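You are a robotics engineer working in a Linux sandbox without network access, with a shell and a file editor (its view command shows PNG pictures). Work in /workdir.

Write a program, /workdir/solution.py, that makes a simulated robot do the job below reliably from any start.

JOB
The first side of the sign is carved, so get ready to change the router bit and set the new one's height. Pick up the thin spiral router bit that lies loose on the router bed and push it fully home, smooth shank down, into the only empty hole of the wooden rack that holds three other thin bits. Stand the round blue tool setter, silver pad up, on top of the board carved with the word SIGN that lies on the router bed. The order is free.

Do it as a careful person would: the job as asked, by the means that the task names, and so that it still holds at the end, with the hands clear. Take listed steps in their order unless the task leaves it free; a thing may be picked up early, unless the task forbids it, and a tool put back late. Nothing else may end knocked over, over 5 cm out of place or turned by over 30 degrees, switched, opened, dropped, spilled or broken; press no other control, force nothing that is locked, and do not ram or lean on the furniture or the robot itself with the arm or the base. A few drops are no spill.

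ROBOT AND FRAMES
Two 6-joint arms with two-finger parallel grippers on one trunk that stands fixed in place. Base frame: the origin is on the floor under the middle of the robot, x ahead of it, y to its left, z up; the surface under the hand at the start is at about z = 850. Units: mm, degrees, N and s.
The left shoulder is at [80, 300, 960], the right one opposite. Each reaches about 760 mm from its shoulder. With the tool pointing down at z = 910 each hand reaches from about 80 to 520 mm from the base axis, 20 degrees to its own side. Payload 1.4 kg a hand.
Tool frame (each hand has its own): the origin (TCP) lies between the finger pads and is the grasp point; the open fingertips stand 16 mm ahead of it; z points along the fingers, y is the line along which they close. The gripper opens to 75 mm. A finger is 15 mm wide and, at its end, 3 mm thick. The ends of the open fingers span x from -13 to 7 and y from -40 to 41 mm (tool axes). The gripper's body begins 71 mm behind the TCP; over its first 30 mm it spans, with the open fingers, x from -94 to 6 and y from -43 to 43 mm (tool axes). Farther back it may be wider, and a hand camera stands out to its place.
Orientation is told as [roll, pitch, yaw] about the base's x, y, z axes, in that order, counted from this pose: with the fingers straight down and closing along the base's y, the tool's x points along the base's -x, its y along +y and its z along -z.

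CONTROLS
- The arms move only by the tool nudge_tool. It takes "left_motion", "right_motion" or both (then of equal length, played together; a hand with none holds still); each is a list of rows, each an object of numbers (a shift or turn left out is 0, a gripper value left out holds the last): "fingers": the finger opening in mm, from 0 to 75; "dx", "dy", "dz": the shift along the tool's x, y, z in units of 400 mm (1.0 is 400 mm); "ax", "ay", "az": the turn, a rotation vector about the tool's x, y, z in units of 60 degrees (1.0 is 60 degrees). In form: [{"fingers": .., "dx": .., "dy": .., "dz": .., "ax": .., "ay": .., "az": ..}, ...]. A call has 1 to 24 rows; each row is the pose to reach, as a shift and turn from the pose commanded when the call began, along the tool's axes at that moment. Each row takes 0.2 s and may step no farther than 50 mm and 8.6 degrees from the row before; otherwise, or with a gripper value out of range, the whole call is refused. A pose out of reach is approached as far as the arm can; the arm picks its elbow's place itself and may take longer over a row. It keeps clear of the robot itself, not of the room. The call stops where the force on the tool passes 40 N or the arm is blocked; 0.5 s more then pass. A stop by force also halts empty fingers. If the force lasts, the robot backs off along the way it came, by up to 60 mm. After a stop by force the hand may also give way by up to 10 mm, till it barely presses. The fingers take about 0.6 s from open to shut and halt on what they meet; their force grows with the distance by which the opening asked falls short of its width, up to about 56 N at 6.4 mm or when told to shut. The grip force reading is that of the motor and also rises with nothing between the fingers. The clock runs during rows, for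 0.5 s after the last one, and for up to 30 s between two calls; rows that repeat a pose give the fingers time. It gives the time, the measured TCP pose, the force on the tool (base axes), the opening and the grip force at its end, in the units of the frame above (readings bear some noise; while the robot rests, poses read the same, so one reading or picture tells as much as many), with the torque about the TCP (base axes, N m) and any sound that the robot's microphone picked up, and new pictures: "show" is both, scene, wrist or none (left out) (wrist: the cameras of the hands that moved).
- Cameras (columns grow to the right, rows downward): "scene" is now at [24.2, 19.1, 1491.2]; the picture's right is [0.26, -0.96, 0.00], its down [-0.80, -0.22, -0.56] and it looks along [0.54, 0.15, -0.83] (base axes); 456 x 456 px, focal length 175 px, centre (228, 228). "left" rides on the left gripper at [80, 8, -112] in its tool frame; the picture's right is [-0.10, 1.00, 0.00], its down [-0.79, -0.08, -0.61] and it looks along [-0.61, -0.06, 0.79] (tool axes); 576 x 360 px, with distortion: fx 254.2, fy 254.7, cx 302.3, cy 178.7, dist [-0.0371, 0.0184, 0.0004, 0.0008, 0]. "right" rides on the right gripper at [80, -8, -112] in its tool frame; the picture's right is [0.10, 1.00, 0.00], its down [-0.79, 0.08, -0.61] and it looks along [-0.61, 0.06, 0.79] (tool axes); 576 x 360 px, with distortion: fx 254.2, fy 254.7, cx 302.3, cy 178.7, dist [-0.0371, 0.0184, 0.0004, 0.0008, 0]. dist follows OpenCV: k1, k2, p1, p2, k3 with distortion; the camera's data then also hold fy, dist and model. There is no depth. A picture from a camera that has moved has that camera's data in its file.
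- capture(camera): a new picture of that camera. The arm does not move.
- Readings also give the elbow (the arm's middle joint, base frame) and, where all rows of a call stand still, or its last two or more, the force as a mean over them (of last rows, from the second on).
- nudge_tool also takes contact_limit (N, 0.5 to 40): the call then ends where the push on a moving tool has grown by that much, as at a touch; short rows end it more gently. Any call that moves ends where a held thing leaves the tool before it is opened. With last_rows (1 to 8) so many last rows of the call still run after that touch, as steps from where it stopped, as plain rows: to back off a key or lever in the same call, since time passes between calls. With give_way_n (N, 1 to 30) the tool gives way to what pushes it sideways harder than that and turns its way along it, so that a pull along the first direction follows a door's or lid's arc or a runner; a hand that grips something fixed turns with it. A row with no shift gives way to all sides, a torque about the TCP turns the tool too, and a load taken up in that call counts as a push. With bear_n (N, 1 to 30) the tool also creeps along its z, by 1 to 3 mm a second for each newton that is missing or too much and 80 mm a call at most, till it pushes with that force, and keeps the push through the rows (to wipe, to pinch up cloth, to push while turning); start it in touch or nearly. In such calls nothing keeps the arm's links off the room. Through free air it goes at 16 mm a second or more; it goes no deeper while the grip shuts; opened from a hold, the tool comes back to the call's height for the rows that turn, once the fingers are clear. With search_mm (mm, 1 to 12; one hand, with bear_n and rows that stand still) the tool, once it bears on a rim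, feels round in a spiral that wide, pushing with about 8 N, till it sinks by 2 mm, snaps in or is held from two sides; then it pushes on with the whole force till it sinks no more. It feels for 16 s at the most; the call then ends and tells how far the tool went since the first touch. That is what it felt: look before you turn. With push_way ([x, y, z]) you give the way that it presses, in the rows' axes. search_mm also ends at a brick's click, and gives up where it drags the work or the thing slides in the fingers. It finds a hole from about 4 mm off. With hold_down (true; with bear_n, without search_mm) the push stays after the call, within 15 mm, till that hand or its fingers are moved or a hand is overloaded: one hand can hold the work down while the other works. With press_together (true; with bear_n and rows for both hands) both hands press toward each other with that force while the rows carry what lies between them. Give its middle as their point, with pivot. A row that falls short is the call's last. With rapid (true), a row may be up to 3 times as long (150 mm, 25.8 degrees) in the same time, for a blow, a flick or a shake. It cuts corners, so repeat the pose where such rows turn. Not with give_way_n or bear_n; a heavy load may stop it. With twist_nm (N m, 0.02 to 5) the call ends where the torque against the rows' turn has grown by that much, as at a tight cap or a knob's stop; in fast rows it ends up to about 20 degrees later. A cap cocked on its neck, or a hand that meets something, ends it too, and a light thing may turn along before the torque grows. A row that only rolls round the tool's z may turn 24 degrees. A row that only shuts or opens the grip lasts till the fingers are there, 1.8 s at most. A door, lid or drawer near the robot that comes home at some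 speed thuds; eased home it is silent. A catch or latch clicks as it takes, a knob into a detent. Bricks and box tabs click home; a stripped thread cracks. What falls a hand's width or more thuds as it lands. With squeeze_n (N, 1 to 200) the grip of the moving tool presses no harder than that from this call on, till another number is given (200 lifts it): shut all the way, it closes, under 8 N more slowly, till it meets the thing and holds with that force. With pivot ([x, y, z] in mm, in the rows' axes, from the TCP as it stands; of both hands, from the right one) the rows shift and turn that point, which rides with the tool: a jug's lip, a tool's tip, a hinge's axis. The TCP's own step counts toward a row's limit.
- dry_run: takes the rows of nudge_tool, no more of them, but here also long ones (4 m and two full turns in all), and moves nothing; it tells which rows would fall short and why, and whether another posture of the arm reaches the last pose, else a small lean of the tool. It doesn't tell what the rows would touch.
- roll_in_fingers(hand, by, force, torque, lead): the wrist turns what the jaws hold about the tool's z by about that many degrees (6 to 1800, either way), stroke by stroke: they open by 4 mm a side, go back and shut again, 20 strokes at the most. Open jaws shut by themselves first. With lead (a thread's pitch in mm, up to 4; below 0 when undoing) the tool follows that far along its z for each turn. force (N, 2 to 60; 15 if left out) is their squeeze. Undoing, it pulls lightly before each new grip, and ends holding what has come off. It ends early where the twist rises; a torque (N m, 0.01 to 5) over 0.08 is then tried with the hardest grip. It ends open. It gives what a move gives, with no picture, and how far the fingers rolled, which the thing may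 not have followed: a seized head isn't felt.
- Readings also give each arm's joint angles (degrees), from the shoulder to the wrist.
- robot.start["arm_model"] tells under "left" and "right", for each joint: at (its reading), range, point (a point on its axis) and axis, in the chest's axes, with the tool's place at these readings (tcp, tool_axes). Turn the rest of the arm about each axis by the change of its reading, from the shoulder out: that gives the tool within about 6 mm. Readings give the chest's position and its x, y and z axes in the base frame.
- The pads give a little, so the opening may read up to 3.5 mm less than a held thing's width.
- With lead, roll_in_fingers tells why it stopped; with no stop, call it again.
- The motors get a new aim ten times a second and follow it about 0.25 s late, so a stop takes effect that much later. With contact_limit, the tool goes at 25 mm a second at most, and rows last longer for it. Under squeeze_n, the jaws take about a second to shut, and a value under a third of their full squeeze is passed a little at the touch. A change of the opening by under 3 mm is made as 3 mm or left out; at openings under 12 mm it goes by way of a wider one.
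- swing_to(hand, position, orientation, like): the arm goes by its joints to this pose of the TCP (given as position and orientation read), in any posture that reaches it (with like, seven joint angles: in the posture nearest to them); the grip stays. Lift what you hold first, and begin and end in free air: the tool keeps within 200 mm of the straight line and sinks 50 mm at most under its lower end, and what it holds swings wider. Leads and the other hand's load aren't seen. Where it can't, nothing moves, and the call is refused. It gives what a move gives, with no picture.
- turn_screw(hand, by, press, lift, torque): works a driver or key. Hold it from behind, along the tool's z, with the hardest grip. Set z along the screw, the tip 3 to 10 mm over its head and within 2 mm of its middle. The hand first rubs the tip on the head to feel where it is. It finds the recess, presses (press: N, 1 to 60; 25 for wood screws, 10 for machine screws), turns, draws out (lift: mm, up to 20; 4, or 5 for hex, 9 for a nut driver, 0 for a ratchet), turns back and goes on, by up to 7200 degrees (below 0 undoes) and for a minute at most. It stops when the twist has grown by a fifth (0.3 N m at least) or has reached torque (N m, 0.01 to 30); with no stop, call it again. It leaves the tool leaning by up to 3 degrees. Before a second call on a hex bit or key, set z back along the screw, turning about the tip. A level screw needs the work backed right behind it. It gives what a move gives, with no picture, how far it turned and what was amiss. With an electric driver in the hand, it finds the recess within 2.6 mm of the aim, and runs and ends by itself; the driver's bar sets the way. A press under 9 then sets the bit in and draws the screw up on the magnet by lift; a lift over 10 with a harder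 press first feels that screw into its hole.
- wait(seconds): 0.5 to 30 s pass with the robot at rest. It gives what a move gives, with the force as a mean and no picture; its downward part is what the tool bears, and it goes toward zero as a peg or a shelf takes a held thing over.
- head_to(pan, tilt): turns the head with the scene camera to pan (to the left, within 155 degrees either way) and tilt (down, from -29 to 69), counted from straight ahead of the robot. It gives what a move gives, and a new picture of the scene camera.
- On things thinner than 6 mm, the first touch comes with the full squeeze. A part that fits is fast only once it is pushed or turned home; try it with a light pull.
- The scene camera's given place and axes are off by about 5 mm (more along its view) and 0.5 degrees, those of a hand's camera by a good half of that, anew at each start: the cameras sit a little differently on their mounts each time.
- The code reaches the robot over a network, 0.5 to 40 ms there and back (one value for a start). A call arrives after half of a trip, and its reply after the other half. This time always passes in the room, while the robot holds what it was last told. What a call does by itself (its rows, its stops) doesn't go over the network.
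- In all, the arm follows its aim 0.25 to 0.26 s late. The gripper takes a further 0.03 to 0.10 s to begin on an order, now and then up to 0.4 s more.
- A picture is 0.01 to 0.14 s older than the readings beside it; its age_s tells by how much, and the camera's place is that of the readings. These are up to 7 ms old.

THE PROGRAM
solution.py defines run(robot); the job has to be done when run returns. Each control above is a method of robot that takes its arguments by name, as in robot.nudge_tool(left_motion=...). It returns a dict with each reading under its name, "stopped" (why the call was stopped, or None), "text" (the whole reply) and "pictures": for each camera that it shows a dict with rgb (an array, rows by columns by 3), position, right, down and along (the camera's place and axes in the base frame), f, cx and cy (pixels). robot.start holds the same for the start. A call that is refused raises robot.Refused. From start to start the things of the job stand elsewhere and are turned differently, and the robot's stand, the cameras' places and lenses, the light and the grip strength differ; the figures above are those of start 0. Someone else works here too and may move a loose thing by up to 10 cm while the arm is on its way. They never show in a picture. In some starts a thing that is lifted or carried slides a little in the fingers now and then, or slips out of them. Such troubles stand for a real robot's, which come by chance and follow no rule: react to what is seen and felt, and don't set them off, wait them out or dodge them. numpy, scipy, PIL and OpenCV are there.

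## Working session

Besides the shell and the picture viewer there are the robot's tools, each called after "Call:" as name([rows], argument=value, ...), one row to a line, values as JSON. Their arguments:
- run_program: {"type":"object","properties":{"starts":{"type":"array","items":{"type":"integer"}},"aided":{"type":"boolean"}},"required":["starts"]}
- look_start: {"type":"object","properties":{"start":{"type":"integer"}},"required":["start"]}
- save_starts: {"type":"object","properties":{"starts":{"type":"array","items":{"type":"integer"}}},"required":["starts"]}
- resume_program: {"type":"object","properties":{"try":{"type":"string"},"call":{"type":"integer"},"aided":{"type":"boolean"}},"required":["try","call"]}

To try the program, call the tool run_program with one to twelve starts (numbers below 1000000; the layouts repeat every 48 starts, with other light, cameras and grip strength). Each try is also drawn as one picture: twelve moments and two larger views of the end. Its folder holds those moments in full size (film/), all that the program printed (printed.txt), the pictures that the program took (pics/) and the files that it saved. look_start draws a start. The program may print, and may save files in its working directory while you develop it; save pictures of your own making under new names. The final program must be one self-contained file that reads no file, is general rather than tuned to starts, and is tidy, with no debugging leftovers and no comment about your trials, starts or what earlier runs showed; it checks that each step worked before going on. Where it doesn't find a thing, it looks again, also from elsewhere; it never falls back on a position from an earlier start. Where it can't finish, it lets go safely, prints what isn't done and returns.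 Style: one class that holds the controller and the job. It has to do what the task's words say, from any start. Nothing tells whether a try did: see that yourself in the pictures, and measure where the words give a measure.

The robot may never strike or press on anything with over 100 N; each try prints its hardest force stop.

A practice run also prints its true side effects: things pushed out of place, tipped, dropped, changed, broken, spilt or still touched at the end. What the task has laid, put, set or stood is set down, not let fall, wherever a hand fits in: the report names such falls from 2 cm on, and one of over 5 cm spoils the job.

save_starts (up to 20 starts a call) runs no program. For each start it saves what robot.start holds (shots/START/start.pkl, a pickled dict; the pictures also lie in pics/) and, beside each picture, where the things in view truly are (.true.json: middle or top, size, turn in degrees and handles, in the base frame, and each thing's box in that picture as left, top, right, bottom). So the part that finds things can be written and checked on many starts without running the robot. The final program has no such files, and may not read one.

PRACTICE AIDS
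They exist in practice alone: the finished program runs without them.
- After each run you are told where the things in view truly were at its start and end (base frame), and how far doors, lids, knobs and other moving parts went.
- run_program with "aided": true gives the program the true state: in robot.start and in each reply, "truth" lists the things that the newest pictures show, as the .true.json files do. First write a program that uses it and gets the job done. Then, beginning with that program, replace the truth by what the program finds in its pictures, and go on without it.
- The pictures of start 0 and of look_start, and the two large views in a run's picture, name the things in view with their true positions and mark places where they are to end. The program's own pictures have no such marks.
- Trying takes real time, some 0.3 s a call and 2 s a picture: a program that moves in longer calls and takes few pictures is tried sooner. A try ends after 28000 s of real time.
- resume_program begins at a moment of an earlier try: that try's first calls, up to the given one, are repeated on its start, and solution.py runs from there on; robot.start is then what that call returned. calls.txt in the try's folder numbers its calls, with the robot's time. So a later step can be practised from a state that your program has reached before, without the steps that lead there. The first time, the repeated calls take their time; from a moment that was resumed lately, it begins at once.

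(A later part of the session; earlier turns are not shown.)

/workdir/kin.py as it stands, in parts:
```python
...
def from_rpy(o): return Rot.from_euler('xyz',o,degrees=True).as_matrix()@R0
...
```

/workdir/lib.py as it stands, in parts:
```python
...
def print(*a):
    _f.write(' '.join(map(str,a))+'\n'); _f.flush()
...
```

View /workdir/v/a.png

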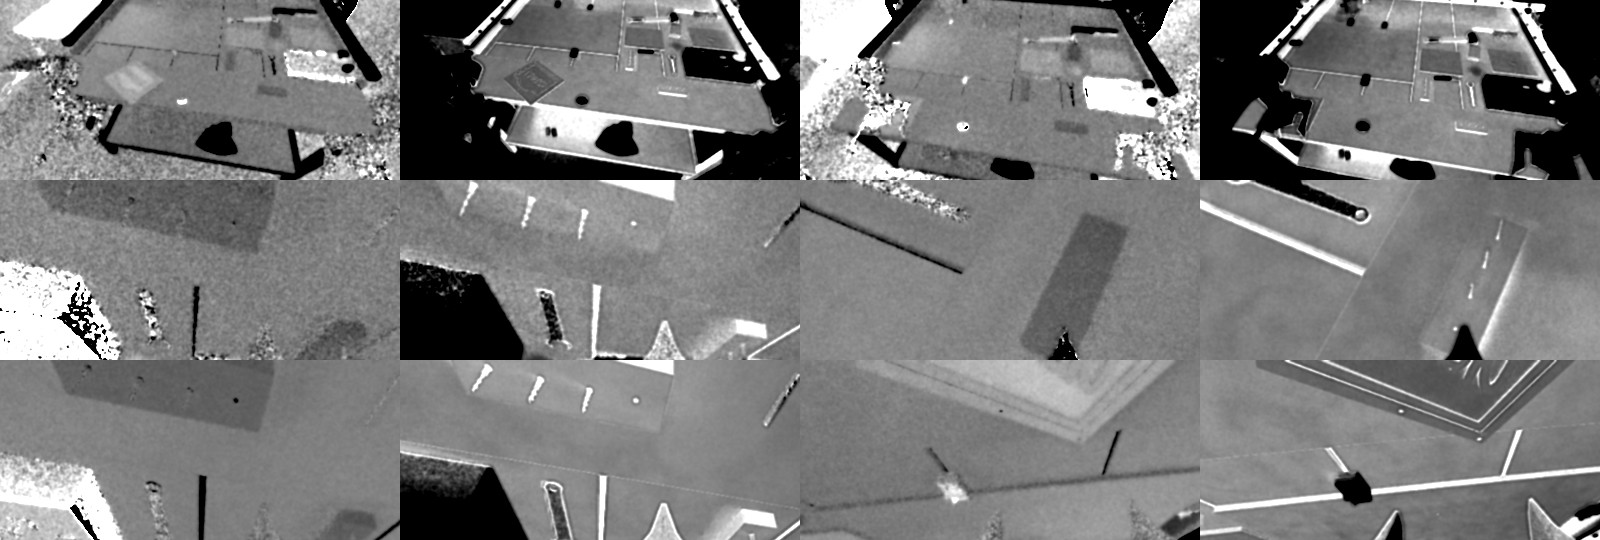

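```bash
cd /workdir; cat > vis.py <<'E'
import cv2
import numpy as np
from scipy.optimize import least_squares
from scipy.spatial.transform import Rotation
from scipy.special import ndtr

UP = np.array([0.0, 0.0, 1.0])
BED = 850.0
RACK = np.array([122.0, 40.0, 20.0])
SLOTS = np.array([-42.0, -14.0, 14.0, 42.0])
BIT_OUT = 22.0
BIT_LENGTH, BIT_RADIUS = 38.0, 1.6
SIGN = np.array([200.0, 160.0, 12.0])


def unit(v):
    return np.asarray(v, float) / np.linalg.norm(v)


def turn(vector):
    """Rotation matrix of a rotation vector in degrees."""
    return Rotation.from_rotvec(np.array(vector, float), degrees=True).as_matrix()


def turn_of(matrix):
    return Rotation.from_matrix(matrix).as_rotvec(degrees=True)


def blur(image, sigma):
    return cv2.GaussianBlur(image, (0, 0), sigma)


def make_view(picture):
    """A picture freed of distortion, with its lens K, axes R and place t."""
    K = np.array([[picture["f"], 0, picture["cx"]], [0, picture.get("fy", picture["f"]), picture["cy"]], [0, 0, 1.0]])
    rgb = np.asarray(picture["rgb"], np.float32)
    if "dist" in picture:
        maps = cv2.initUndistortRectifyMap(K, np.array(picture["dist"], float), None, K, rgb.shape[1::-1], cv2.CV_32FC1)
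        rgb = cv2.remap(rgb, *maps, cv2.INTER_CUBIC, borderMode=cv2.BORDER_REPLICATE).clip(0, 255)
    R = Rotation.from_matrix(np.array([picture["right"], picture["down"], picture["along"]], float).T).as_matrix()
    soft = blur(rgb, 1.0)
    chroma = soft[..., 0] - soft[..., 2]
    hue = (soft[..., 1] - soft[..., 2]) / np.maximum(chroma, 1)
    wood = (chroma > 0.3 * soft[..., 0]) & (chroma > 25) & (hue > 0.35) & (hue < 0.85)
    return dict(rgb=rgb, K=K, R=R, t=np.array(picture["position"], float), hue=hue, wood=wood)


def project(view, points):
    p = (np.asarray(points, float) - view["t"]) @ view["R"] @ view["K"].T
    return p[..., :2] / np.maximum(p[..., 2:], 1e-3)


def rays(view, pixels):
    pixels = np.asarray(pixels, float)
    return np.concatenate([pixels, np.ones_like(pixels[..., :1])], -1) @ np.linalg.inv(view["K"]).T @ view["R"].T


def on_level(view, pixels, z):
    d = rays(view, pixels)
    return view["t"] + d * (z - view["t"][2]) / np.minimum(d[..., 2:], -1e-3)


def plan(view, image, z, centre, half, step, yaw=0.0):
    """The image as seen from above on the level z, and the place of each of its cells."""
    k = np.arange(-half, half + step / 2, step)
    grid = np.stack([*np.meshgrid(k, k), np.zeros((len(k), len(k)))], -1) @ turn(UP * yaw).T + [centre[0], centre[1], z]
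    uv = project(view, grid).astype(np.float32)
    return cv2.remap(image.astype(np.float32), uv, None, cv2.INTER_LINEAR), grid


def find_boards(view, size, tint, centre, half, seen=0.6):
    """Boards of this size whose wood is yellower (tint 1) or redder (tint -1) than all round them.

    Gives (contrast, middle of the top, yaw of the long side), the clearest first."""
    if view["wood"].sum() < 500:
        return []
    step, rim = max(2.0, size[1] / 25), 14.0
    weight = view["wood"].astype(np.float32)
    value = np.clip(tint * (view["hue"] - np.median(view["hue"][view["wood"]])), -0.1, 0.1) * weight
    layers = np.dstack([value, weight])
    found = []
    for yaw in range(0, 180, 5):
        top, grid = plan(view, layers, BED + 0.75 * size[2], centre, half + size[0] / 2 + 2 * rim, step, yaw)

        def box(length, width, x, y):
            mean = cv2.blur(top, (int(length / step) | 1, int(width / step) | 1))
            mean = np.roll(mean, (-round(y / step), -round(x / step)), (0, 1))
            return mean[..., 0] / np.maximum(mean[..., 1], 0.05), mean[..., 1]

        inside, share = box(size[0], size[1], 0, 0)
        sides = [box(rim, size[1], s * (size[0] + rim + 8) / 2, 0) for s in (-1, 1)]
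        sides += [box(size[0], rim, 0, s * (size[1] + rim + 8) / 2) for s in (-1, 1)]
        steps = np.array([np.where(part > 0.25, inside - outside, 0.5 * inside) for outside, part in sides])
        score = (steps.min(0) + steps.mean(0)) / 2 * np.clip((share - seen) / 0.1, 0, 1)
        score[np.linalg.norm(grid[..., :2] - centre[:2], axis=-1) > half] = 0
        peaks = (score == cv2.dilate(score, np.ones((9, 9)))) & (score > 0.015)
        found += [(float(s), np.array([p[0], p[1], BED + size[2]]), float(yaw)) for s, p in zip(score[peaks], grid[peaks])]
    boards = []
    for board in sorted(found, key=lambda b: -b[0]):
        if all(np.linalg.norm(board[1] - other[1]) > 0.6 * size[0] for other in boards):
            boards.append(board)
    return boards


def darkness(view, size=13):
    """How much darker than the wood round them thin things are, from 0 to 1."""
    level = view["rgb"][..., 0] + view["rgb"][..., 1]
    shape = cv2.getStructuringElement(cv2.MORPH_ELLIPSE, (size, size))
    ground = blur(cv2.morphologyEx(blur(level, 1.0), cv2.MORPH_CLOSE, shape), 1.0)
    return 1 - level / np.maximum(ground, 20)


def segment_distance(points, a, b):
    along = np.clip((points - a) @ (b - a) / max((b - a) @ (b - a), 1e-9), 0, 1)
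    return np.linalg.norm(points - a - along[:, None] * (b - a), axis=1)


def explain(columns, values):
    """What is left of the values after the best mix of the columns, and that mix."""
    A = np.array(columns).T
    mix = np.linalg.solve(A.T @ A + 1e-3 * np.eye(A.shape[1]), A.T @ values)
    return values - A @ mix, mix


def fit_rack(view, middle, axes, hidden, filled=None, rough=True):
    """Fits the rack's outline, bits and holes to the picture.

    middle and axes are a guess of the top's middle and the rack's axes; hidden masks the gripper; filled tells
    which holes hold a bit, if that is known. Gives the fitted pose, how dark each hole is and how much of a bit
    stands in each."""
    rgb, K = view["rgb"], view["K"]
    dark = darkness(view)
    chroma = rgb[..., 0] - rgb[..., 2]
    usable = ~hidden & (cv2.erode(cv2.morphologyEx(view["wood"].astype(np.uint8), cv2.MORPH_CLOSE, np.ones((9, 9))), np.ones((3, 3))) > 0)
    if usable.sum() < 2000:
        return None
    tint = (rgb[..., 1] - rgb[..., 2] - np.median(view["hue"][usable]) * chroma) / np.median(chroma[usable])
    a, b, h = RACK[0] / 2, RACK[1] / 2, RACK[2]
    ring = np.array([[a, b, 0], [-a, b, 0], [-a, -b, 0], [a, -b, 0]])
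    faces = [ring] + [np.array([p, p - h * UP, q - h * UP, q]) for p, q in zip(ring, np.roll(ring, -1, 0))]
    slots = np.outer(SLOTS, [1, 0, 0])
    pose = lambda x: (middle + x[:3], turn(x[3:]) @ axes)

    def pixels_near(x, outlines, width, mask, solid):
        origin, R = pose(x)
        canvas = np.zeros(mask.shape, np.uint8)
        for outline in outlines:
            line = np.round(project(view, origin + outline @ R.T)).clip(-2000, 2000).astype(np.int32)
            cv2.polylines(canvas, [line], True, 1, int(width))
        v, u = np.nonzero((canvas > 0) & mask)
        return np.column_stack([u, v]).astype(float), (v, u)

    def face_columns(x, uv, shown, sigma):
        origin, R = pose(x)
        ramp = (uv - uv.mean(0)) / 100
        columns = [np.ones(len(uv)), ramp[:, 0], ramp[:, 1]]
        for face in shown:
            quad = project(view, origin + face @ R.T)
            edge = np.roll(quad, -1, 0) - quad
            normal = np.column_stack([edge[:, 1], -edge[:, 0]]) / (np.linalg.norm(edge, axis=1)[:, None] + 1e-9)
            c = ndtr((uv @ normal.T - (quad * normal).sum(1)) / sigma)
            cover = np.maximum(c[:, 0] + c[:, 2] - 1, 0) * np.maximum(c[:, 1] + c[:, 3] - 1, 0)
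            columns += [cover] + ([cover * ramp[:, 0], cover * ramp[:, 1]] if face is ring else [])
        return columns

    def bit_columns(x, uv, sigma, filled):
        origin, R = pose(x)
        eye, d = (view["t"] - origin) @ R, rays(view, uv) @ R
        flat = eye[:2] - d[:, :2] * eye[2] / np.minimum(d[:, 2:], -1e-3)
        soft = sigma * np.linalg.norm(eye) / K[0, 0]
        cover = lambda r, radius: ndtr((radius - r) / soft) - ndtr((-radius - r) / soft)
        columns = [np.ones(len(uv))]
        for slot, has_bit in zip(slots[:, :2], filled):
            at = lambda w: eye[:2] + (slot - eye[:2]) * eye[2] / (eye[2] - w)
            lower = cover(np.linalg.norm(flat - slot, axis=1), 1.7)
            columns.append(lower)
            for w in (7, 14, 20) if has_bit else ():
                upper = np.maximum(cover(segment_distance(flat, slot, at(w)), 1.5), lower)
                columns.append(upper - lower)
                lower = upper
        return columns

    x = np.zeros(6)
    stages = [(5.0, False), (2.5, False)] * rough + [(2.0, True), (1.1, True), (1.1, True)]
    holds = [True] * 4 if filled is None else filled
    for sigma, with_bits in stages:
        origin, R = pose(x)
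        eye = (view["t"] - origin) @ R
        shown = [f for f in faces if np.cross(f[1] - f[0], f[2] - f[1]) @ (eye - f[0]) > 0]
        extra = np.sqrt(max(sigma ** 2 - 1.0, 0.2))
        share = np.maximum(blur(usable.astype(np.float32), extra), 1e-3)
        edge_uv, edge_at = pixels_near(x, shown, 4 * sigma + 6, usable, False)
        stems = [np.array([s, s + UP * BIT_OUT * has_bit]) for s, has_bit in zip(slots, holds)]
        stem_uv, stem_at = pixels_near(x, stems, 4 * sigma + 10, ~hidden, False)
        if len(edge_uv) < 300 or len(stem_uv) < 60:
            return None
        thin = max(1, int(sigma))
        edge_uv, edge_value = edge_uv[::thin], (blur(tint * usable, extra) / share)[edge_at][::thin]
        stem_value = blur(dark, extra)[stem_at]

        def misfit(x):
            parts = [explain(face_columns(x, edge_uv, shown, sigma), edge_value)[0] / 0.03, x[3:5] / 3.0, x[2:3] / 6.0]
            if with_bits:
                parts.append(explain(bit_columns(x, stem_uv, sigma, holds), stem_value)[0] / 0.12)
            else:
                parts += [x[3:5] / 0.7, x[2:3] / 2.0]
            return np.concatenate(parts)

        x = least_squares(lambda y: misfit(y - 100), x + 100, diff_step=2e-4, max_nfev=12, xtol=1e-4).x - 100
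        if with_bits:
            probe_uv, probe_at = pixels_near(x, [np.array([s, s + UP * BIT_OUT]) for s in slots], 14, ~hidden, False)
            if len(probe_uv) < 60:
                return None
            mix = explain(bit_columns(x, probe_uv, sigma, [True] * 4), blur(dark, extra)[probe_at])[1][1:].reshape(4, 4)
            if filled is None:
                holds = list(mix[:, 1:3].mean(1) > 0.2)
    origin, R = pose(x)
    left, contrast = explain(face_columns(x, edge_uv, shown, sigma), edge_value)
    return dict(middle=origin, axes=R, holes=mix[:, 0], stems=mix[:, 1:3].mean(1), contrast=-contrast[3], misfit=float(np.std(left)))


def hand_mask(view, opening):
    """The part of a hand camera's picture that the gripper may cover."""
    w = opening
    outline = [[297 - 0.88 * w - 10, 132], [309 + 0.88 * w + 10, 132], [390 + 1.7 * w, 250], [470 + w, 360], [130 - w, 360], [220 - 1.7 * w, 250]]
    return cv2.fillPoly(np.zeros(view["hue"].shape, np.uint8), [np.array(outline, np.int32)], 1) > 0
E
cat > t4.py <<'E'
from vis import *
import pickle,time
from kin import from_rpy
np.set_printoptions(precision=2,suppress=True,linewidth=200)
def T(d,n):
    for t in d['truth']:
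        if t['name']==n: return t
tiles=[]
for s in (1,5,7,17,22,29,34,35):
    d=pickle.load(open(f'runs/012_start{s}/head.pkl','rb')); v=make_view(d['pic']); t0=time.time()
    Rk=np.array(T(d,'bit rack')['centre']); G=T(d,'carved sign')
    b=find_boards(v,RACK,-1,np.array([520,-250,0]),330)
    print(s,'rack',[(round(x[0],3),(x[1]-Rk)[:2].round(),x[2]) for x in b[:3]])
    b=find_boards(v,SIGN,1,np.array([500,350,0]),330)
    print('  sign',[(round(x[0],3),(x[1]-G['centre'])[:2].round(),(x[2]-G['yaw'])%180) for x in b[:3]],round(time.time()-t0,1))
    if s in (5,17,34,35): tiles.append(plan(v,v['rgb'],862,G['centre'],150,1,G['yaw'])[0])
cv2.imwrite('v/a.png',np.hstack(tiles)[::-1,:,::-1].astype(np.uint8))
E
python3 t4.py
```

```text
1 rack [(0.031, array([1., 7.]), 90.0), (0.025, array([245.,  17.]), 55.0), (0.024, array([-223.,   24.]), 165.0)]
  sign [(0.028, array([3., 5.]), 19.0)] 0.8
5 rack [(0.032, array([-12.,   9.]), 85.0), (0.027, array([143., 199.]), 160.0), (0.021, array([-334.,   42.]), 110.0)]
  sign [(0.032, array([4., 3.]), 18.0)] 0.8
7 rack [(0.039, array([-5., 15.]), 90.0), (0.026, array([247.,  27.]), 65.0), (0.023, array([-210.,  -29.]), 155.0)]
  sign [(0.017, array([ -4., -85.]), 84.0)] 0.8
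17 rack [(0.029, array([-3.,  5.]), 90.0), (0.023, array([-330.,   43.]), 110.0), (0.023, array([-219.,  -14.]), 155.0)]
  sign [(0.026, array([13.,  7.]), 156.0)] 0.8
22 rack [(0.028, array([-7.,  2.]), 95.0), (0.025, array([167., 196.]), 5.0), (0.019, array([-218.,   20.]), 155.0)]
  sign [(0.029, array([-0.,  5.]), 141.0)] 0.8
29 rack [(0.04, array([9., 1.]), 90.0), (0.025, array([167., 198.]), 15.0), (0.021, array([-173.,  -63.]), 105.0)]
  sign [(0.04, array([34.,  7.]), 160.0)] 0.8
34 rack [(0.032, array([-5.,  5.]), 90.0), (0.03, array([197., -22.]), 10.0), (0.023, array([154., 198.]), 160.0)]
  sign [(0.033, array([-0., 16.]), 158.0), (0.018, array([-239.,  -98.]), 33.0)] 0.8
35 rack [(0.032, array([ 1., 15.]), 90.0), (0.023, array([174., 216.]), 15.0), (0.022, array([276., -35.]), 125.0)]
  sign [(0.029, array([ 7., 31.]), 31.0)] 0.8
```

View /workdir/v/a.png

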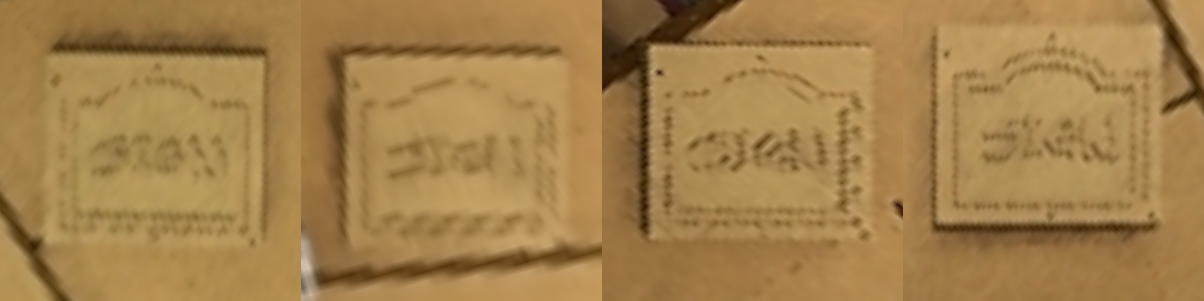

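```bash
cd /workdir; python3 - <<'E'
s=open('vis.py').read()
s=s.replace("[200.0, 160.0, 12.0]","[221.0, 192.0, 12.0]")
s=s.replace("""    weight = view["wood"].astype(np.float32)
""","""    weight = cv2.erode(view["wood"].astype(np.float32), np.ones((3, 3)))
""")
s=s.replace("inside - outside, 0.5 * inside)","inside - outside, 0.0)")
s=s.replace("(score > 0.015)","(score > 0.008)")
open('vis.py','w').write(s)
E
cat > t4.py <<'E'
from vis import *
import pickle,time,sys
from kin import from_rpy
np.set_printoptions(precision=1,suppress=True,linewidth=200)
def T(d,n):
    for t in d['truth']:
        if t['name']==n: return t
for s in (1,5,7,17,22,29,34,35):
    d=pickle.load(open(f'runs/012_start{s}/head.pkl','rb')); v=make_view(d['pic']); t0=time.time()
    Rk=np.array(T(d,'bit rack')['centre'])+[0,0,10]; G=T(d,'carved sign')
    b=find_boards(v,RACK,-1,np.array([520,-250,0]),330,.8)
    print(s,'rack',[(round(x[0],3),(x[1]-Rk)[:2].round()) for x in b[:2]],end='')
    b=find_boards(v,SIGN,1,np.array([500,350,0]),330)
    print('  sign',[(round(x[0],3),(x[1]-G['centre'])[:2].round(),(x[2]-G['yaw'])%180) for x in b[:2]])
    for n in ('survey','near','bit','low','over','hidden'):
        d=pickle.load(open(f'runs/012_start{s}/{n}.pkl','rb')); v=make_view(d['pic']); t0=time.time()
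        b=find_boards(v,RACK,-1,Rk,70,.5)
        if not b: print('   ',n,'none'); continue
        f=fit_rack(v,b[0][1],turn(UP*b[0][2]),hand_mask(v,d['now']['right_grip_width']))
        if not f: print('   ',n,'nofit'); continue
        A=f['axes']; A=A if A[1,0]>0 else A@turn(UP*180)
        E=turn(UP*90)@A.T; p=np.array(d['now']['right_position']); Rt=from_rpy(d['now']['right_orientation'])
        ptrue=Rk+E@(p-f['middle'])
        print('   %-6s'%n,'rot base',turn_of(E),'tool',Rt.T@turn_of(E),'tcp',ptrue-p,'holes',(f['holes']*100).astype(int),'stems',(f['stems']*100).astype(int),'%.3f %.3f %.1fs'%(f['contrast'],f['misfit'],time.time()-t0))
E
python3 t4.py
```

```text
1 rack [(0.031, array([1., 7.])), (0.021, array([176., 205.]))]  sign [(0.043, array([6., 8.]), 179.0), (0.009, array([ -62., -312.]), 144.0)]
   survey rot base [ 0.8 -2.  -1.4] tool [-0.2 -2.1  1.5] tcp [7.  2.3 5. ] holes [68 73 65 38] stems [47 59 60  0] 0.053 0.009 0.5s
   near   rot base [ 0.2 -3.5 -1.1] tool [ 0.5 -3.4  1.1] tcp [6.3 1.9 0.6] holes [87 85 77 85] stems [51 62 63  1] 0.046 0.009 0.5s
   bit    rot base [ 1.2 -2.5 -0.8] tool [-1.2 -2.5  0.9] tcp [2.3 1.9 0.9] holes [92 93 90 83] stems [35 69 67  2] 0.045 0.009 0.6s
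   low    rot base [4.2 7.5 5.5] tool [-6.7  7.5 -1.5] tcp [ 52.1 -25.1  -4.7] holes [ 0  3  0 -2] stems [  0 -29   9 -10] 0.028 0.010 0.9s
   over   rot base [ 2.2 -3.1 -1. ] tool [ 1.7 -1.   3.4] tcp [-5.8 -0.4 -2.5] holes [72 72 71  0] stems [41 54 55  0] 0.049 0.010 0.5s
   hidden rot base [ 1.5 -3.4 -0.7] tool [ 1.8 -0.1  3.3] tcp [-4.9  1.6 -3.7] holes [75 73 71  0] stems [42 56 56  0] 0.047 0.009 0.7s
5 rack [(0.032, array([-12.,   9.])), (0.027, array([143., 199.]))]  sign [(0.048, array([4., 0.]), 178.0), (0.012, array([-329., -164.]), 123.0)]
   survey rot base [ 0.8 -0.  -0.5] tool [-0.6 -0.2  0.6] tcp [-5.4 -2.9  2.5] holes [83 85 78  0] stems [58 68 71  0] 0.063 0.014 0.4s
   near   rot base [ 0.1  0.  -0.6] tool [0.2 0.  0.6] tcp [ 0.2  2.6 -1.3] holes [  0   0  88 109] stems [ 0 36 71  2] 0.046 0.011 0.3s
   bit    rot base [-13.8   5.5 -26.9] tool [23.3  5.7 19.1] tcp [ 88.1 -70.9 -53.9] holes [-3 -7 -3 14] stems [35 -2 -1 -2] -0.008 0.012 1.0s
   low    rot base [ -6.    6.1 -12.2] tool [12.4  6.1  5.4] tcp [ 90.1 -62.2 -38.3] holes [  0  -9 -16 -10] stems [ 0  6 -2 11] 0.026 0.011 1.0s
   over   rot base [ 0.1  0.1 -1. ] tool [-0.1  0.4  1. ] tcp [-0.5  0.5  0.1] holes [89 90 90 68] stems [54 69 68  0] 0.046 0.011 0.5s
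   hidden rot base [ 0.2 -0.1 -1.1] tool [-0.1  0.2  1.1] tcp [-1.1  0.2 -0.6] holes [91 99 91 71] stems [54 64 69  0] 0.044 0.012 0.5s
7 rack [(0.039, array([-5., 15.])), (0.021, array([165., 203.]))]  sign [(0.017, array([341., 107.]), 24.0), (0.013, array([  -2., -311.]), 84.0)]
   survey rot base [-1.5 -0.4 -2.3] tool [ 1.9 -0.2  2. ] tcp [-0.1  1.1  4.4] holes [96 97 94  0] stems [52 61  0  0] 0.049 0.016 0.3s
   near   rot base [-1.8 -0.5 -1.9] tool [ 2.1 -0.2  1.7] tcp [0.8 0.7 2.5] holes [ 97 100  84 112] stems [59 69 69  0] 0.049 0.016 0.4s
   bit    rot base [-1.  -0.3 -3.2] tool [ 1.3 -0.3  3.1] tcp [ 9.5 -5.3 -1.8] holes [108  79  32   4] stems [64 77 85 32] 0.051 0.018 1.5s
   low    rot base [ 0.5  5.8 -0.9] tool [0.1 5.8 0.9] tcp [ 69.4 -37.1 -17.1] holes [  0 114   0   4] stems [ 0  0 13 -9] 0.045 0.017 1.0s
   over   rot base [-0.7 -2.5 -1.1] tool [0.2 2.  2. ] tcp [-1.9  2.4  5.4] holes [99 89 86  0] stems [51 62 70  0] 0.050 0.016 0.6s
   hidden rot base [ 0.4 -1.7 -0.8] tool [0.4 0.7 1.8] tcp [-2.9  4.4  9.5] holes [93 93 88  0] stems [56 68 70  0] 0.045 0.017 0.4s
17 rack [(0.029, array([-3.,  5.])), (0.021, array([171., 199.]))]  sign [(0.038, array([8., 6.]), 1.0), (0.009, array([-55., 275.]), 166.0)]
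   survey rot base [-0.1  0.1 -3.4] tool [0.7 0.  3.4] tcp [ 0.2  3.5 -9.3] holes [100  99  93   0] stems [74 82 90  0] 0.054 0.010 0.3s
   near   rot base [ 0.2  3.4 -2.6] tool [0.5 3.3 2.7] tcp [ -2.4   2.1 -16.9] holes [100 104 103 120] stems [61 73 77  4] 0.040 0.006 0.5s
   bit    rot base [-12.9   3.8 -27.1] tool [22.7  3.9 19.6] tcp [ 88.7 -66.1 -52.8] holes [-5 -8 -4 16] stems [36 -3 -4 -3] -0.009 0.009 0.9s
   low    rot base [-1.4 10.6 -6.4] tool [ 5.1 10.6  4.1] tcp [ 72.1 -41.5 -28. ] holes [0 4 5 8] stems [0 2 0 6] 0.030 0.008 1.1s
   over   rot base [-0.1  1.1 -2.6] tool [-0.3  1.7  2.2] tcp [ 4.1 -1.6 -2.5] holes [102 111 100  94] stems [66 77 78  0] 0.040 0.007 0.5s
   hidden rot base [-0.2  0.8 -2.7] tool [-0.2  1.6  2.3] tcp [ 4.3 -0.8 -3.2] holes [108 110 104  94] stems [63 75 80  0] 0.039 0.006 0.5s
22 rack [(0.029, array([-5.,  4.])), (0.025, array([167., 196.]))]  sign [(0.044, array([ 3., -7.]), 1.0), (0.013, array([309., 202.]), 96.0)]
   survey rot base [ 0.2  1.1 -1.9] tool [-0.1  1.   2. ] tcp [-1.8 -1.4  2.8] holes [94 97 92 65] stems [58 69 71 -3] 0.040 0.013 0.4s
   near   rot base [-0.4  1.5 -1.8] tool [0.3 1.5 1.7] tcp [ 0.2  1.5 -0.6] holes [ 95  93  86 106] stems [57 67 65 -1] 0.042 0.013 0.4s
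   bit    rot base [ 0.1  1.9 -1.6] tool [0.  1.9 1.7] tcp [-1.1 -0.6  2.3] holes [107 103 103 104] stems [64 73 78  1] 0.040 0.013 0.6s
   low    rot base [ 2.8 18.6  2.5] tool [-3.8 18.6 -0.2] tcp [ 34.8 -20.7  -5.7] holes [0 0 0 1] stems [ 0 23 -4 -5] 0.036 0.014 0.9s
   over   rot base [ 0.3  0.2 -1.4] tool [-1.1 -0.4  0.9] tcp [ 3.  -3.5  0.3] holes [93 93 84  0] stems [50 66 65  0] 0.040 0.015 0.5s
   hidden rot base [-1.6 -0.3 -1.1] tool [-1.1  1.6  0.5] tcp [ 2.3 -0.4 -3.6] holes [ 88  93 161   0] stems [48 60 60  0] 0.037 0.015 0.5s
29 rack [(0.04, array([9., 1.])), (0.025, array([167., 198.]))]  sign [(0.032, array([59.,  2.]), 45.0), (0.012, array([ 116., -398.]), 35.0)]
   survey rot base [ 0.1 -1.  -1.6] tool [ 0.3 -1.   1.5] tcp [ 0.4 -1.   3.6] holes [79 73  0  0] stems [53 65  0  0] 0.050 0.008 0.3s
   near   rot base [-0.6 -0.9 -1.9] tool [ 0.9 -0.7  1.8] tcp [ 3.1  0.  -0.3] holes [88 84 83 96] stems [50 62 67  0] 0.045 0.008 0.4s
   bit    rot base [ 0.1 -0.4 -1.5] tool [ 0.  -0.4  1.5] tcp [ 1.3 -0.1  0.4] holes [100 103  97  94] stems [64 72 73  2] 0.035 0.009 0.5s
   low    rot base [ -5.8   7.  -12.8] tool [12.8  6.9  6. ] tcp [ 84.8 -57.2 -31. ] holes [  0  -2 -11 -16] stems [ 0  1 -1 10] 0.030 0.009 1.0s
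   over   rot base [-0.3 -2.8 -1.3] tool [0.4 1.8 2.5] tcp [-3.2 -0.1 -5.2] holes [80 87 76  0] stems [48 59 57  0] 0.042 0.009 0.7s
   hidden rot base [ 1.2 -1.7 -0.8] tool [0.7 0.  2.1] tcp [-3.8  1.4 -0.8] holes [88 85 72  0] stems [47 58 59  0] 0.041 0.009 0.7s
34 rack [(0.032, array([-5.,  5.])), (0.023, array([154., 198.]))]  sign [(0.052, array([ 3., 18.]), 3.0), (0.012, array([134., 220.]), 33.0)]
   survey rot base [ 5.1  0.1 85.6] tool [-19.4   0.2 -83.5] tcp [ 223.8 -391.7  -12.9] holes [ -1  -3 -13  39] stems [ 0  7 -3 59] 0.063 0.019 0.3s
   near   rot base [ 0.4  2.9 -0.6] tool [-0.4  2.8  1. ] tcp [  2.   -2.1 -14.3] holes [89 93 89 90] stems [56 65 69  3] 0.045 0.017 0.5s
   bit    rot base [ 1.9 22.8  1.5] tool [-2.5 22.8 -0.3] tcp [ 35.8 -14.9 -11.4] holes [ 0  0  4 -2] stems [0 1 0 5] 0.034 0.018 1.0s
   low    rot base [ -5.6   7.2 -12.3] tool [12.2  7.2  5.9] tcp [ 95.2 -65.  -39.8] holes [  0 -14 -15 -11] stems [ 0 11  1 11] 0.032 0.019 1.0s
   over   rot base [ 1.1  2.6 -0.5] tool [-1.7  2.2  0.5] tcp [ 6.7 -4.3 -4.9] holes [85 81 86 62] stems [54 63 64  2] 0.041 0.017 0.5s
   hidden rot base [ 0.7  2.2 -0.8] tool [-1.2  2.1  0.7] tcp [ 7.3 -3.7 -7. ] holes [88 83 82 59] stems [53 62 62  4] 0.042 0.017 0.6s
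35 rack [(0.032, array([ 1., 15.])), (0.023, array([174., 216.]))]  sign [(0.043, array([12., 27.]), 1.0)]
   survey rot base [-0.6  3.7 -2.8] tool [0.5 3.8 2.8] tcp [-8.   2.3 -1.4] holes [93 87 90 43] stems [53 72 71  1] 0.060 0.017 0.5s
   near   rot base [ 0.2  5.6 -3.1] tool [-0.4  5.5  3.2] tcp [-16.2  -1.5  -2.2] holes [ 95 100  90 103] stems [54 65 68  1] 0.046 0.015 0.5s
   bit    rot base [-10.9   9.3 -20.4] tool [15.3  9.3 17.4] tcp [ 69.7 -53.  -63. ] holes [-2 -5  0 19] stems [ 1 -3 -2  0] -0.001 0.016 1.0s
   low    rot base [ -5.5  22.  -10.9] tool [11.4 21.9  4.7] tcp [ 47.2 -30.1 -29.6] holes [-9 -5  1  4] stems [-10  -8  -7  -9] 0.029 0.016 1.1s
   over   rot base [-0.1  4.5 -2.4] tool [-1.7  4.8  0.9] tcp [-5.1 -2.8  2.3] holes [92 90 82 84] stems [52 67 64 -1] 0.045 0.015 0.5s
   hidden rot base [ 0.5  3.9 -1.6] tool [-3.3 -2.1 -1.6] tcp [ 4.4 -6.   3.6] holes [ 87  86  78 104] stems [50 64 62 -9] 0.042 0.018 0.5s
```

```bash
cd /workdir; cat >> vis.py <<'E'


def steel(view, size):
    """Like darkness, but also high where a thin thing glints."""
    chroma = blur(view["rgb"][..., 0] - view["rgb"][..., 2], 0.6)
    shape = cv2.getStructuringElement(cv2.MORPH_ELLIPSE, (size, size))
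    ground = blur(cv2.morphologyEx(blur(chroma, 1.0), cv2.MORPH_CLOSE, shape), 1.0)
    return np.maximum(darkness(view, size), 0.9 - chroma / np.maximum(ground, 10))


def find_bits(view, hidden):
    """Thin dark rods of the bit's size that lie alone on the bed: (clearness, one end, other end)."""
    mark = blur(steel(view, 15), 0.7)
    count, labels, stats, _ = cv2.connectedComponentsWithStats((mark > 0.17).astype(np.uint8))
    bed_hue = np.median(view["hue"][view["wood"]]) if view["wood"].any() else 0
    found = []
    for i in range(1, count):
        if not 12 <= stats[i, 4] <= 1500:
            continue
        blob = labels == i
        v, u = np.nonzero(blob & (mark > 0.45 * np.percentile(mark[blob], 85)))
        rim = cv2.dilate(blob.astype(np.uint8), np.ones((13, 13))) > cv2.dilate(blob.astype(np.uint8), np.ones((7, 7)))
        if hidden[rim].any() or rim[[0, -1]].any() or rim[:, [0, -1]].any() or view["wood"][rim].mean() < 0.9:
            continue
        points = on_level(view, np.column_stack([u, v]), BED + BIT_RADIUS)
        middle = points.mean(0)
        axes = np.linalg.svd(points - middle, full_matrices=False)[2]
        along, across = (points - middle) @ axes[0], (points - middle) @ axes[1]
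        length, width = np.ptp(along), 3.5 * across.std()
        if 27 < length < 52 and width < 8 and abs(np.median(view["hue"][rim]) - bed_hue) < 0.028:
            clear = mark[v, u].mean() * np.exp(-((length - BIT_LENGTH - 1) / 9) ** 2) * min(1, 5 / width)
            found.append((float(clear), middle + along.min() * axes[0], middle + along.max() * axes[0]))
    return sorted(found, key=lambda b: -b[0])
E
cat > t5.py <<'E'
from vis import *
import pickle,time,sys
np.set_printoptions(precision=0,suppress=True,linewidth=200)
def T(d,n):
    for t in d['truth']:
        if t['name']==n: return t
rows=[]
for s in (1,5,7,17,22,29,34,35):
    B=np.array(T(pickle.load(open(f'runs/012_start{s}/head.pkl','rb')),'bit rack')['centre'])+[-11,140,-8.4]; tiles=[]
    print(s,end=' ')
    for n in ('survey','near','bit','low'):
        d=pickle.load(open(f'runs/012_start{s}/{n}.pkl','rb')); v=make_view(d['pic'])
        b=find_bits(v,hand_mask(v,d['now']['right_grip_width']))
        print(n,[(round(x[0],2),((x[1]+x[2])/2-B)[:2].tolist().__repr__()[:0]+str(((x[1]+x[2])/2-B)[:2]),round(np.linalg.norm(x[1]-x[2]))) for x in b[:2]],end=' ')
        t=np.zeros((60,261,3))
        if b:
            x=b[0]; a=x[2]-x[1]; a=a*np.sign(a[0]); t=plan(v,v['rgb'],851.6,(x[1]+x[2])/2,26,.2,np.degrees(np.arctan2(a[1],a[0])))[0][100:160]
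        tiles.append(t)
    print(); rows.append(np.hstack(tiles))
cv2.imwrite('v/a.png',(np.vstack(rows)[...,::-1]*1.4).clip(0,255).astype(np.uint8))
E
python3 t5.py
```

```text
1 survey [] near [(0.38, '[-14.  -3.]', 38)] bit [] low [(0.25, '[-24.  -2.]', 32)] 
5 survey [(0.19, '[-156.  126.]', 41)] near [] bit [] low [] 
7 survey [(0.42, '[-7.  5.]', 38)] near [(0.45, '[-4.  1.]', 38)] bit [] low [] 
17 survey [(0.16, '[-135. -314.]', 35)] near [(0.38, '[14.  3.]', 43)] bit [(0.51, '[-0.  1.]', 42)] low [] 
22 survey [] near [(0.44, '[ 0. -3.]', 39), (0.16, '[ 579. -284.]', 38)] bit [] low [] 
29 survey [(0.05, '[-163.   67.]', 28)] near [(0.42, '[-7. -1.]', 38)] bit [(0.2, '[ -8. -98.]', 38), (0.04, '[ 421. -259.]', 29)] low [] 
34 survey [(0.11, '[-165.  345.]', 33)] near [(0.31, '[13.  9.]', 44)] bit [(0.4, '[-4.  2.]', 43)] low [] 
35 survey [(0.11, '[-139.  157.]', 32)] near [(0.45, '[23. -0.]', 40), (0.11, '[  49. -214.]', 32)] bit [] low [] 
```

View /workdir/v/a.png

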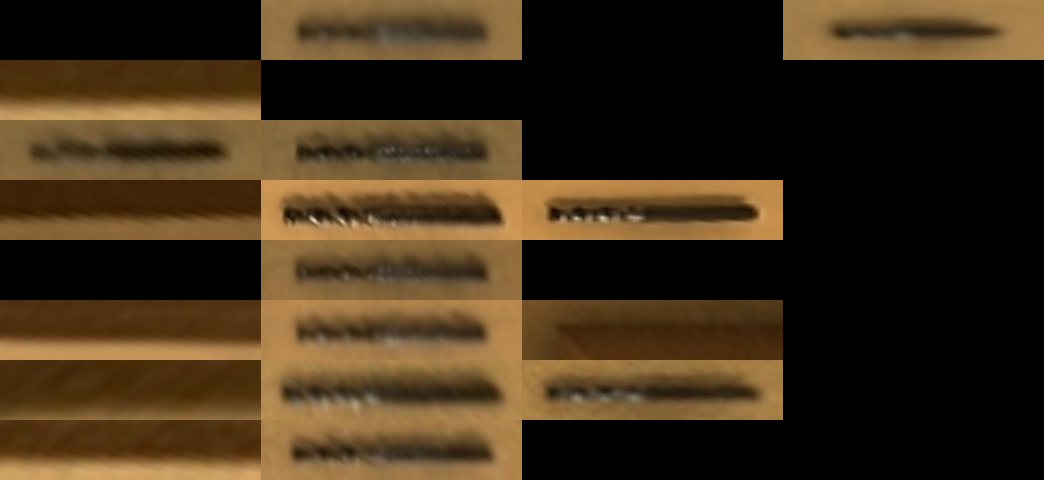

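```bash
cd /workdir && ls && cat kin.py cam.py lib.py mk.sh
```

```text
cam.py
crop.py
e1.py
e2.py
e3.py
kin.py
lib.py
mk.sh
mont.py
pics
runs
shots
solution.py
start0
t1.py
t2.py
t3.py
t4.py
t5.py
tab.py
up.py
v
vis.py
import numpy as np, pickle
from scipy.spatial.transform import Rotation as Rot
R0=np.diag([-1.,1,-1])
def rv(v): return Rot.from_rotvec(v).as_matrix()
def from_rpy(o): return Rot.from_euler('xyz',o,degrees=True).as_matrix()@R0
def to_rpy(R): return Rot.from_matrix(R@R0).as_euler('xyz',degrees=True)
def tool(az,tilt,roll=0):
    """tool tilted toward azimuth az by tilt, camera below (roll 0) or on top (roll 180)"""
    return Rot.from_euler('ZYZ',[az,-tilt,roll],degrees=True).as_matrix()@R0
class Kin:
    def __init__(s,start,h):
        m=start['arm_model'][h]; k=[0,1,3,4,5,6]
        s.at=np.array(m['at'])[k]; s.rng=np.array(m['range'])[k]; c=np.array(start['chest position'])
        s.pt=np.array(m['point'])[k]+c; s.ax=np.array(m['axis'])[k]; s.ax/=np.linalg.norm(s.ax,axis=1)[:,None]
        s.tcp=np.array(m['tcp'])+c; s.R=Rot.from_matrix(np.array(m['tool_axes']).T).as_matrix()
    def fk(s,q,jac=False):
        R=np.eye(3); t=np.zeros(3); P=[];A=[]
        for i in range(6):
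            P.append(R@s.pt[i]+t);A.append(R@s.ax[i])
            r=rv(s.ax[i]*np.radians(q[i]-s.at[i])); t=t+R@(s.pt[i]-r@s.pt[i]); R=R@r
        p=R@s.tcp+t
        if jac: return p,R@s.R,np.array(P),np.array(A)
        return p,R@s.R
    def ik(s,p,R,q0=None):
        q=np.array(s.at if q0 is None else q0,float)
        for it in range(60):
            pp,RR,P,A=s.fk(q,True)
            e=np.r_[p-pp,200*Rot.from_matrix(R@RR.T).as_rotvec()]
            if np.linalg.norm(e)<.05: break
            J=np.vstack([np.cross(A,pp-P).T,200*A.T])
            d=np.degrees(np.linalg.solve(J.T@J+100*np.eye(6),J.T@e)); d*=min(1,20/np.abs(d).max())
            q=np.clip(q+d,s.rng[:,0],s.rng[:,1])
        return q,np.linalg.norm(e)
import numpy as np, cv2
def Kof(p): return np.array([[p['f'],0,p['cx']],[0,p.get('fy',p['f']),p['cy']],[0,0,1.]]), np.array(p.get('dist',[0]*5),float)
def Rof(p):
    R=np.array([p['right'],p['down'],p['along']],float).T; u,_,v=np.linalg.svd(R); return u@v
def proj(p,X,R=None,t=None):
    R=Rof(p) if R is None else R; t=np.array(p['position']) if t is None else t
    K,d=Kof(p); Xc=(np.atleast_2d(X)-t)@R
    return cv2.projectPoints(Xc.astype(float),np.zeros(3),np.zeros(3),K,d)[0].reshape(-1,2)
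def rays(p,uv):
    K,d=Kof(p); n=cv2.undistortPoints(np.array(uv,float).reshape(-1,1,2),K,d).reshape(-1,2)
    return np.c_[n,np.ones(len(n))]
import cv2, pickle, time
_f=open('log.txt','w')
np.set_printoptions(precision=1,suppress=True,linewidth=200)
def print(*a):
    _f.write(' '.join(map(str,a))+'\n'); _f.flush()
class Ctl:
    def __init__(s,robot,start=None):
        s.r=robot; s.now=robot.start; s.log=[]; s.n=0
        s.cmd={h:s.pose(h) for h in ('left','right')}
    def pose(s,h): return np.array(s.now[h+'_position'],float),from_rpy(s.now[h+'_orientation'])
    def take(s,o):
        if 'left_position' in o: s.now=o
        return o
    def rows(s,h,rows,**k):
        o=s.take(s.r.nudge_tool(**{h+'_motion':rows},**k))
        if o['stopped']: print('STOP',o['stopped'][:90])
        return o
    def step(s,h,dp,dR=None,n=None,fingers=None,hold=0,**k):
        p,R=s.pose(h); d=R.T@np.array(dp,float); a=np.zeros(3) if dR is None else R.T@Rot.from_matrix(dR).as_rotvec(degrees=True)
        n=n or int(max(1,np.ceil(np.linalg.norm(d)/35),np.ceil(np.linalg.norm(a)/8)))
        rows=[]
        for i in list(range(1,n+1))+[n]*hold:
            r=dict(zip(('dx','dy','dz','ax','ay','az'),map(float,np.r_[d/400,a/60]*i/n)))
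            if fingers is not None: r['fingers']=fingers
            rows.append(r)
        return s.rows(h,rows,**k)
    def go(s,h,p,R=None,fingers=None,it=2,**k):
        for i in range(it):
            p0,R0_=s.pose(h); R=R0_ if R is None else R
            o=s.step(h,np.array(p)-p0,R@R0_.T,fingers=fingers,**k)
            p1,R1=s.pose(h)
            print(h,'go',np.round(p,1),'err',(p1-p).round(1),Rot.from_matrix(R1@R.T).as_rotvec(degrees=True).round(1),'F',o[h+'_wrist_force'],'q',o[h+'_joint angles'])
            if o['stopped']: break
        return o
    def snap(s,cam,name):
        o=s.r.capture(camera=cam); pic=o['pictures'][cam]
        rec=dict(name=name,cam=cam,pic=pic,truth=o.get('truth'),now={k:v for k,v in s.now.items() if k not in('pictures','truth')})
        pickle.dump(rec,open(f'{name}.pkl','wb')); cv2.imwrite(f'{name}.png',pic['rgb'][...,::-1])
        return o
def thing(o,name):
    for t in o.get('truth') or []:
        if t['name']==name: return t
def bit_px(pic,guess):
    g=pic['rgb'].astype(np.float32); ch=g[...,0]-g[...,2]
    bg=cv2.medianBlur(np.clip(ch,0,255).astype(np.uint8),21).astype(np.float32)
    m=(cv2.GaussianBlur(ch,(0,0),.7)<.6*bg)&(bg>25)
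    n,lab,st,cen=cv2.connectedComponentsWithStats(m.astype(np.uint8))
    ok=[i for i in range(1,n) if 40<st[i,4]<600]
    i=min(ok,key=lambda i:np.linalg.norm(cen[i]-guess))
    v,u=np.nonzero(lab==i); P=np.c_[u,v].astype(float); c=P.mean(0); d=np.linalg.svd(P-c,full_matrices=False)[2][0]; t=(P-c)@d
    return np.array([c+d*t.min(),c+d*t.max()])
def on_plane(pic,uv,z):
    r=rays(pic,uv)@Rof(pic).T; t=np.array(pic['position']); return t+r*((z-t[2])/r[:,2])[:,None]

def say(c,o,tag):
    t=thing(o,'spiral router bit'); p,R=c.pose('right')
    print(tag,'tcp',p,to_rpy(R),'w',c.now['right_grip_width'],c.now['right_finger_force'],'F',c.now['right_wrist_force'],'bit',t and (t['centre'],t['yaw'],t['tilt'],t['foot_top_z']))
def slerp_go(c,h,p,R,**k):
    p0,R0_=c.pose(h); a=Rot.from_matrix(R@R0_.T).as_rotvec()
    n=int(np.ceil(np.degrees(np.linalg.norm(a))/150))
    return c.go(h,p,R,**k)
def path(c,h,pts,**k):
    R=c.pose(h)[1]
    return c.rows(h,[dict(zip(('dx','dy','dz'),map(float,R.T@np.array(p,float)/400))) for p in pts],**k)
def Q(c,h='right'): return np.array(c.now[h+'_joint angles'])[[0,1,3,4,5,6]]
#!/bin/bash
cat kin.py cam.py lib.py $1 > solution.py
```

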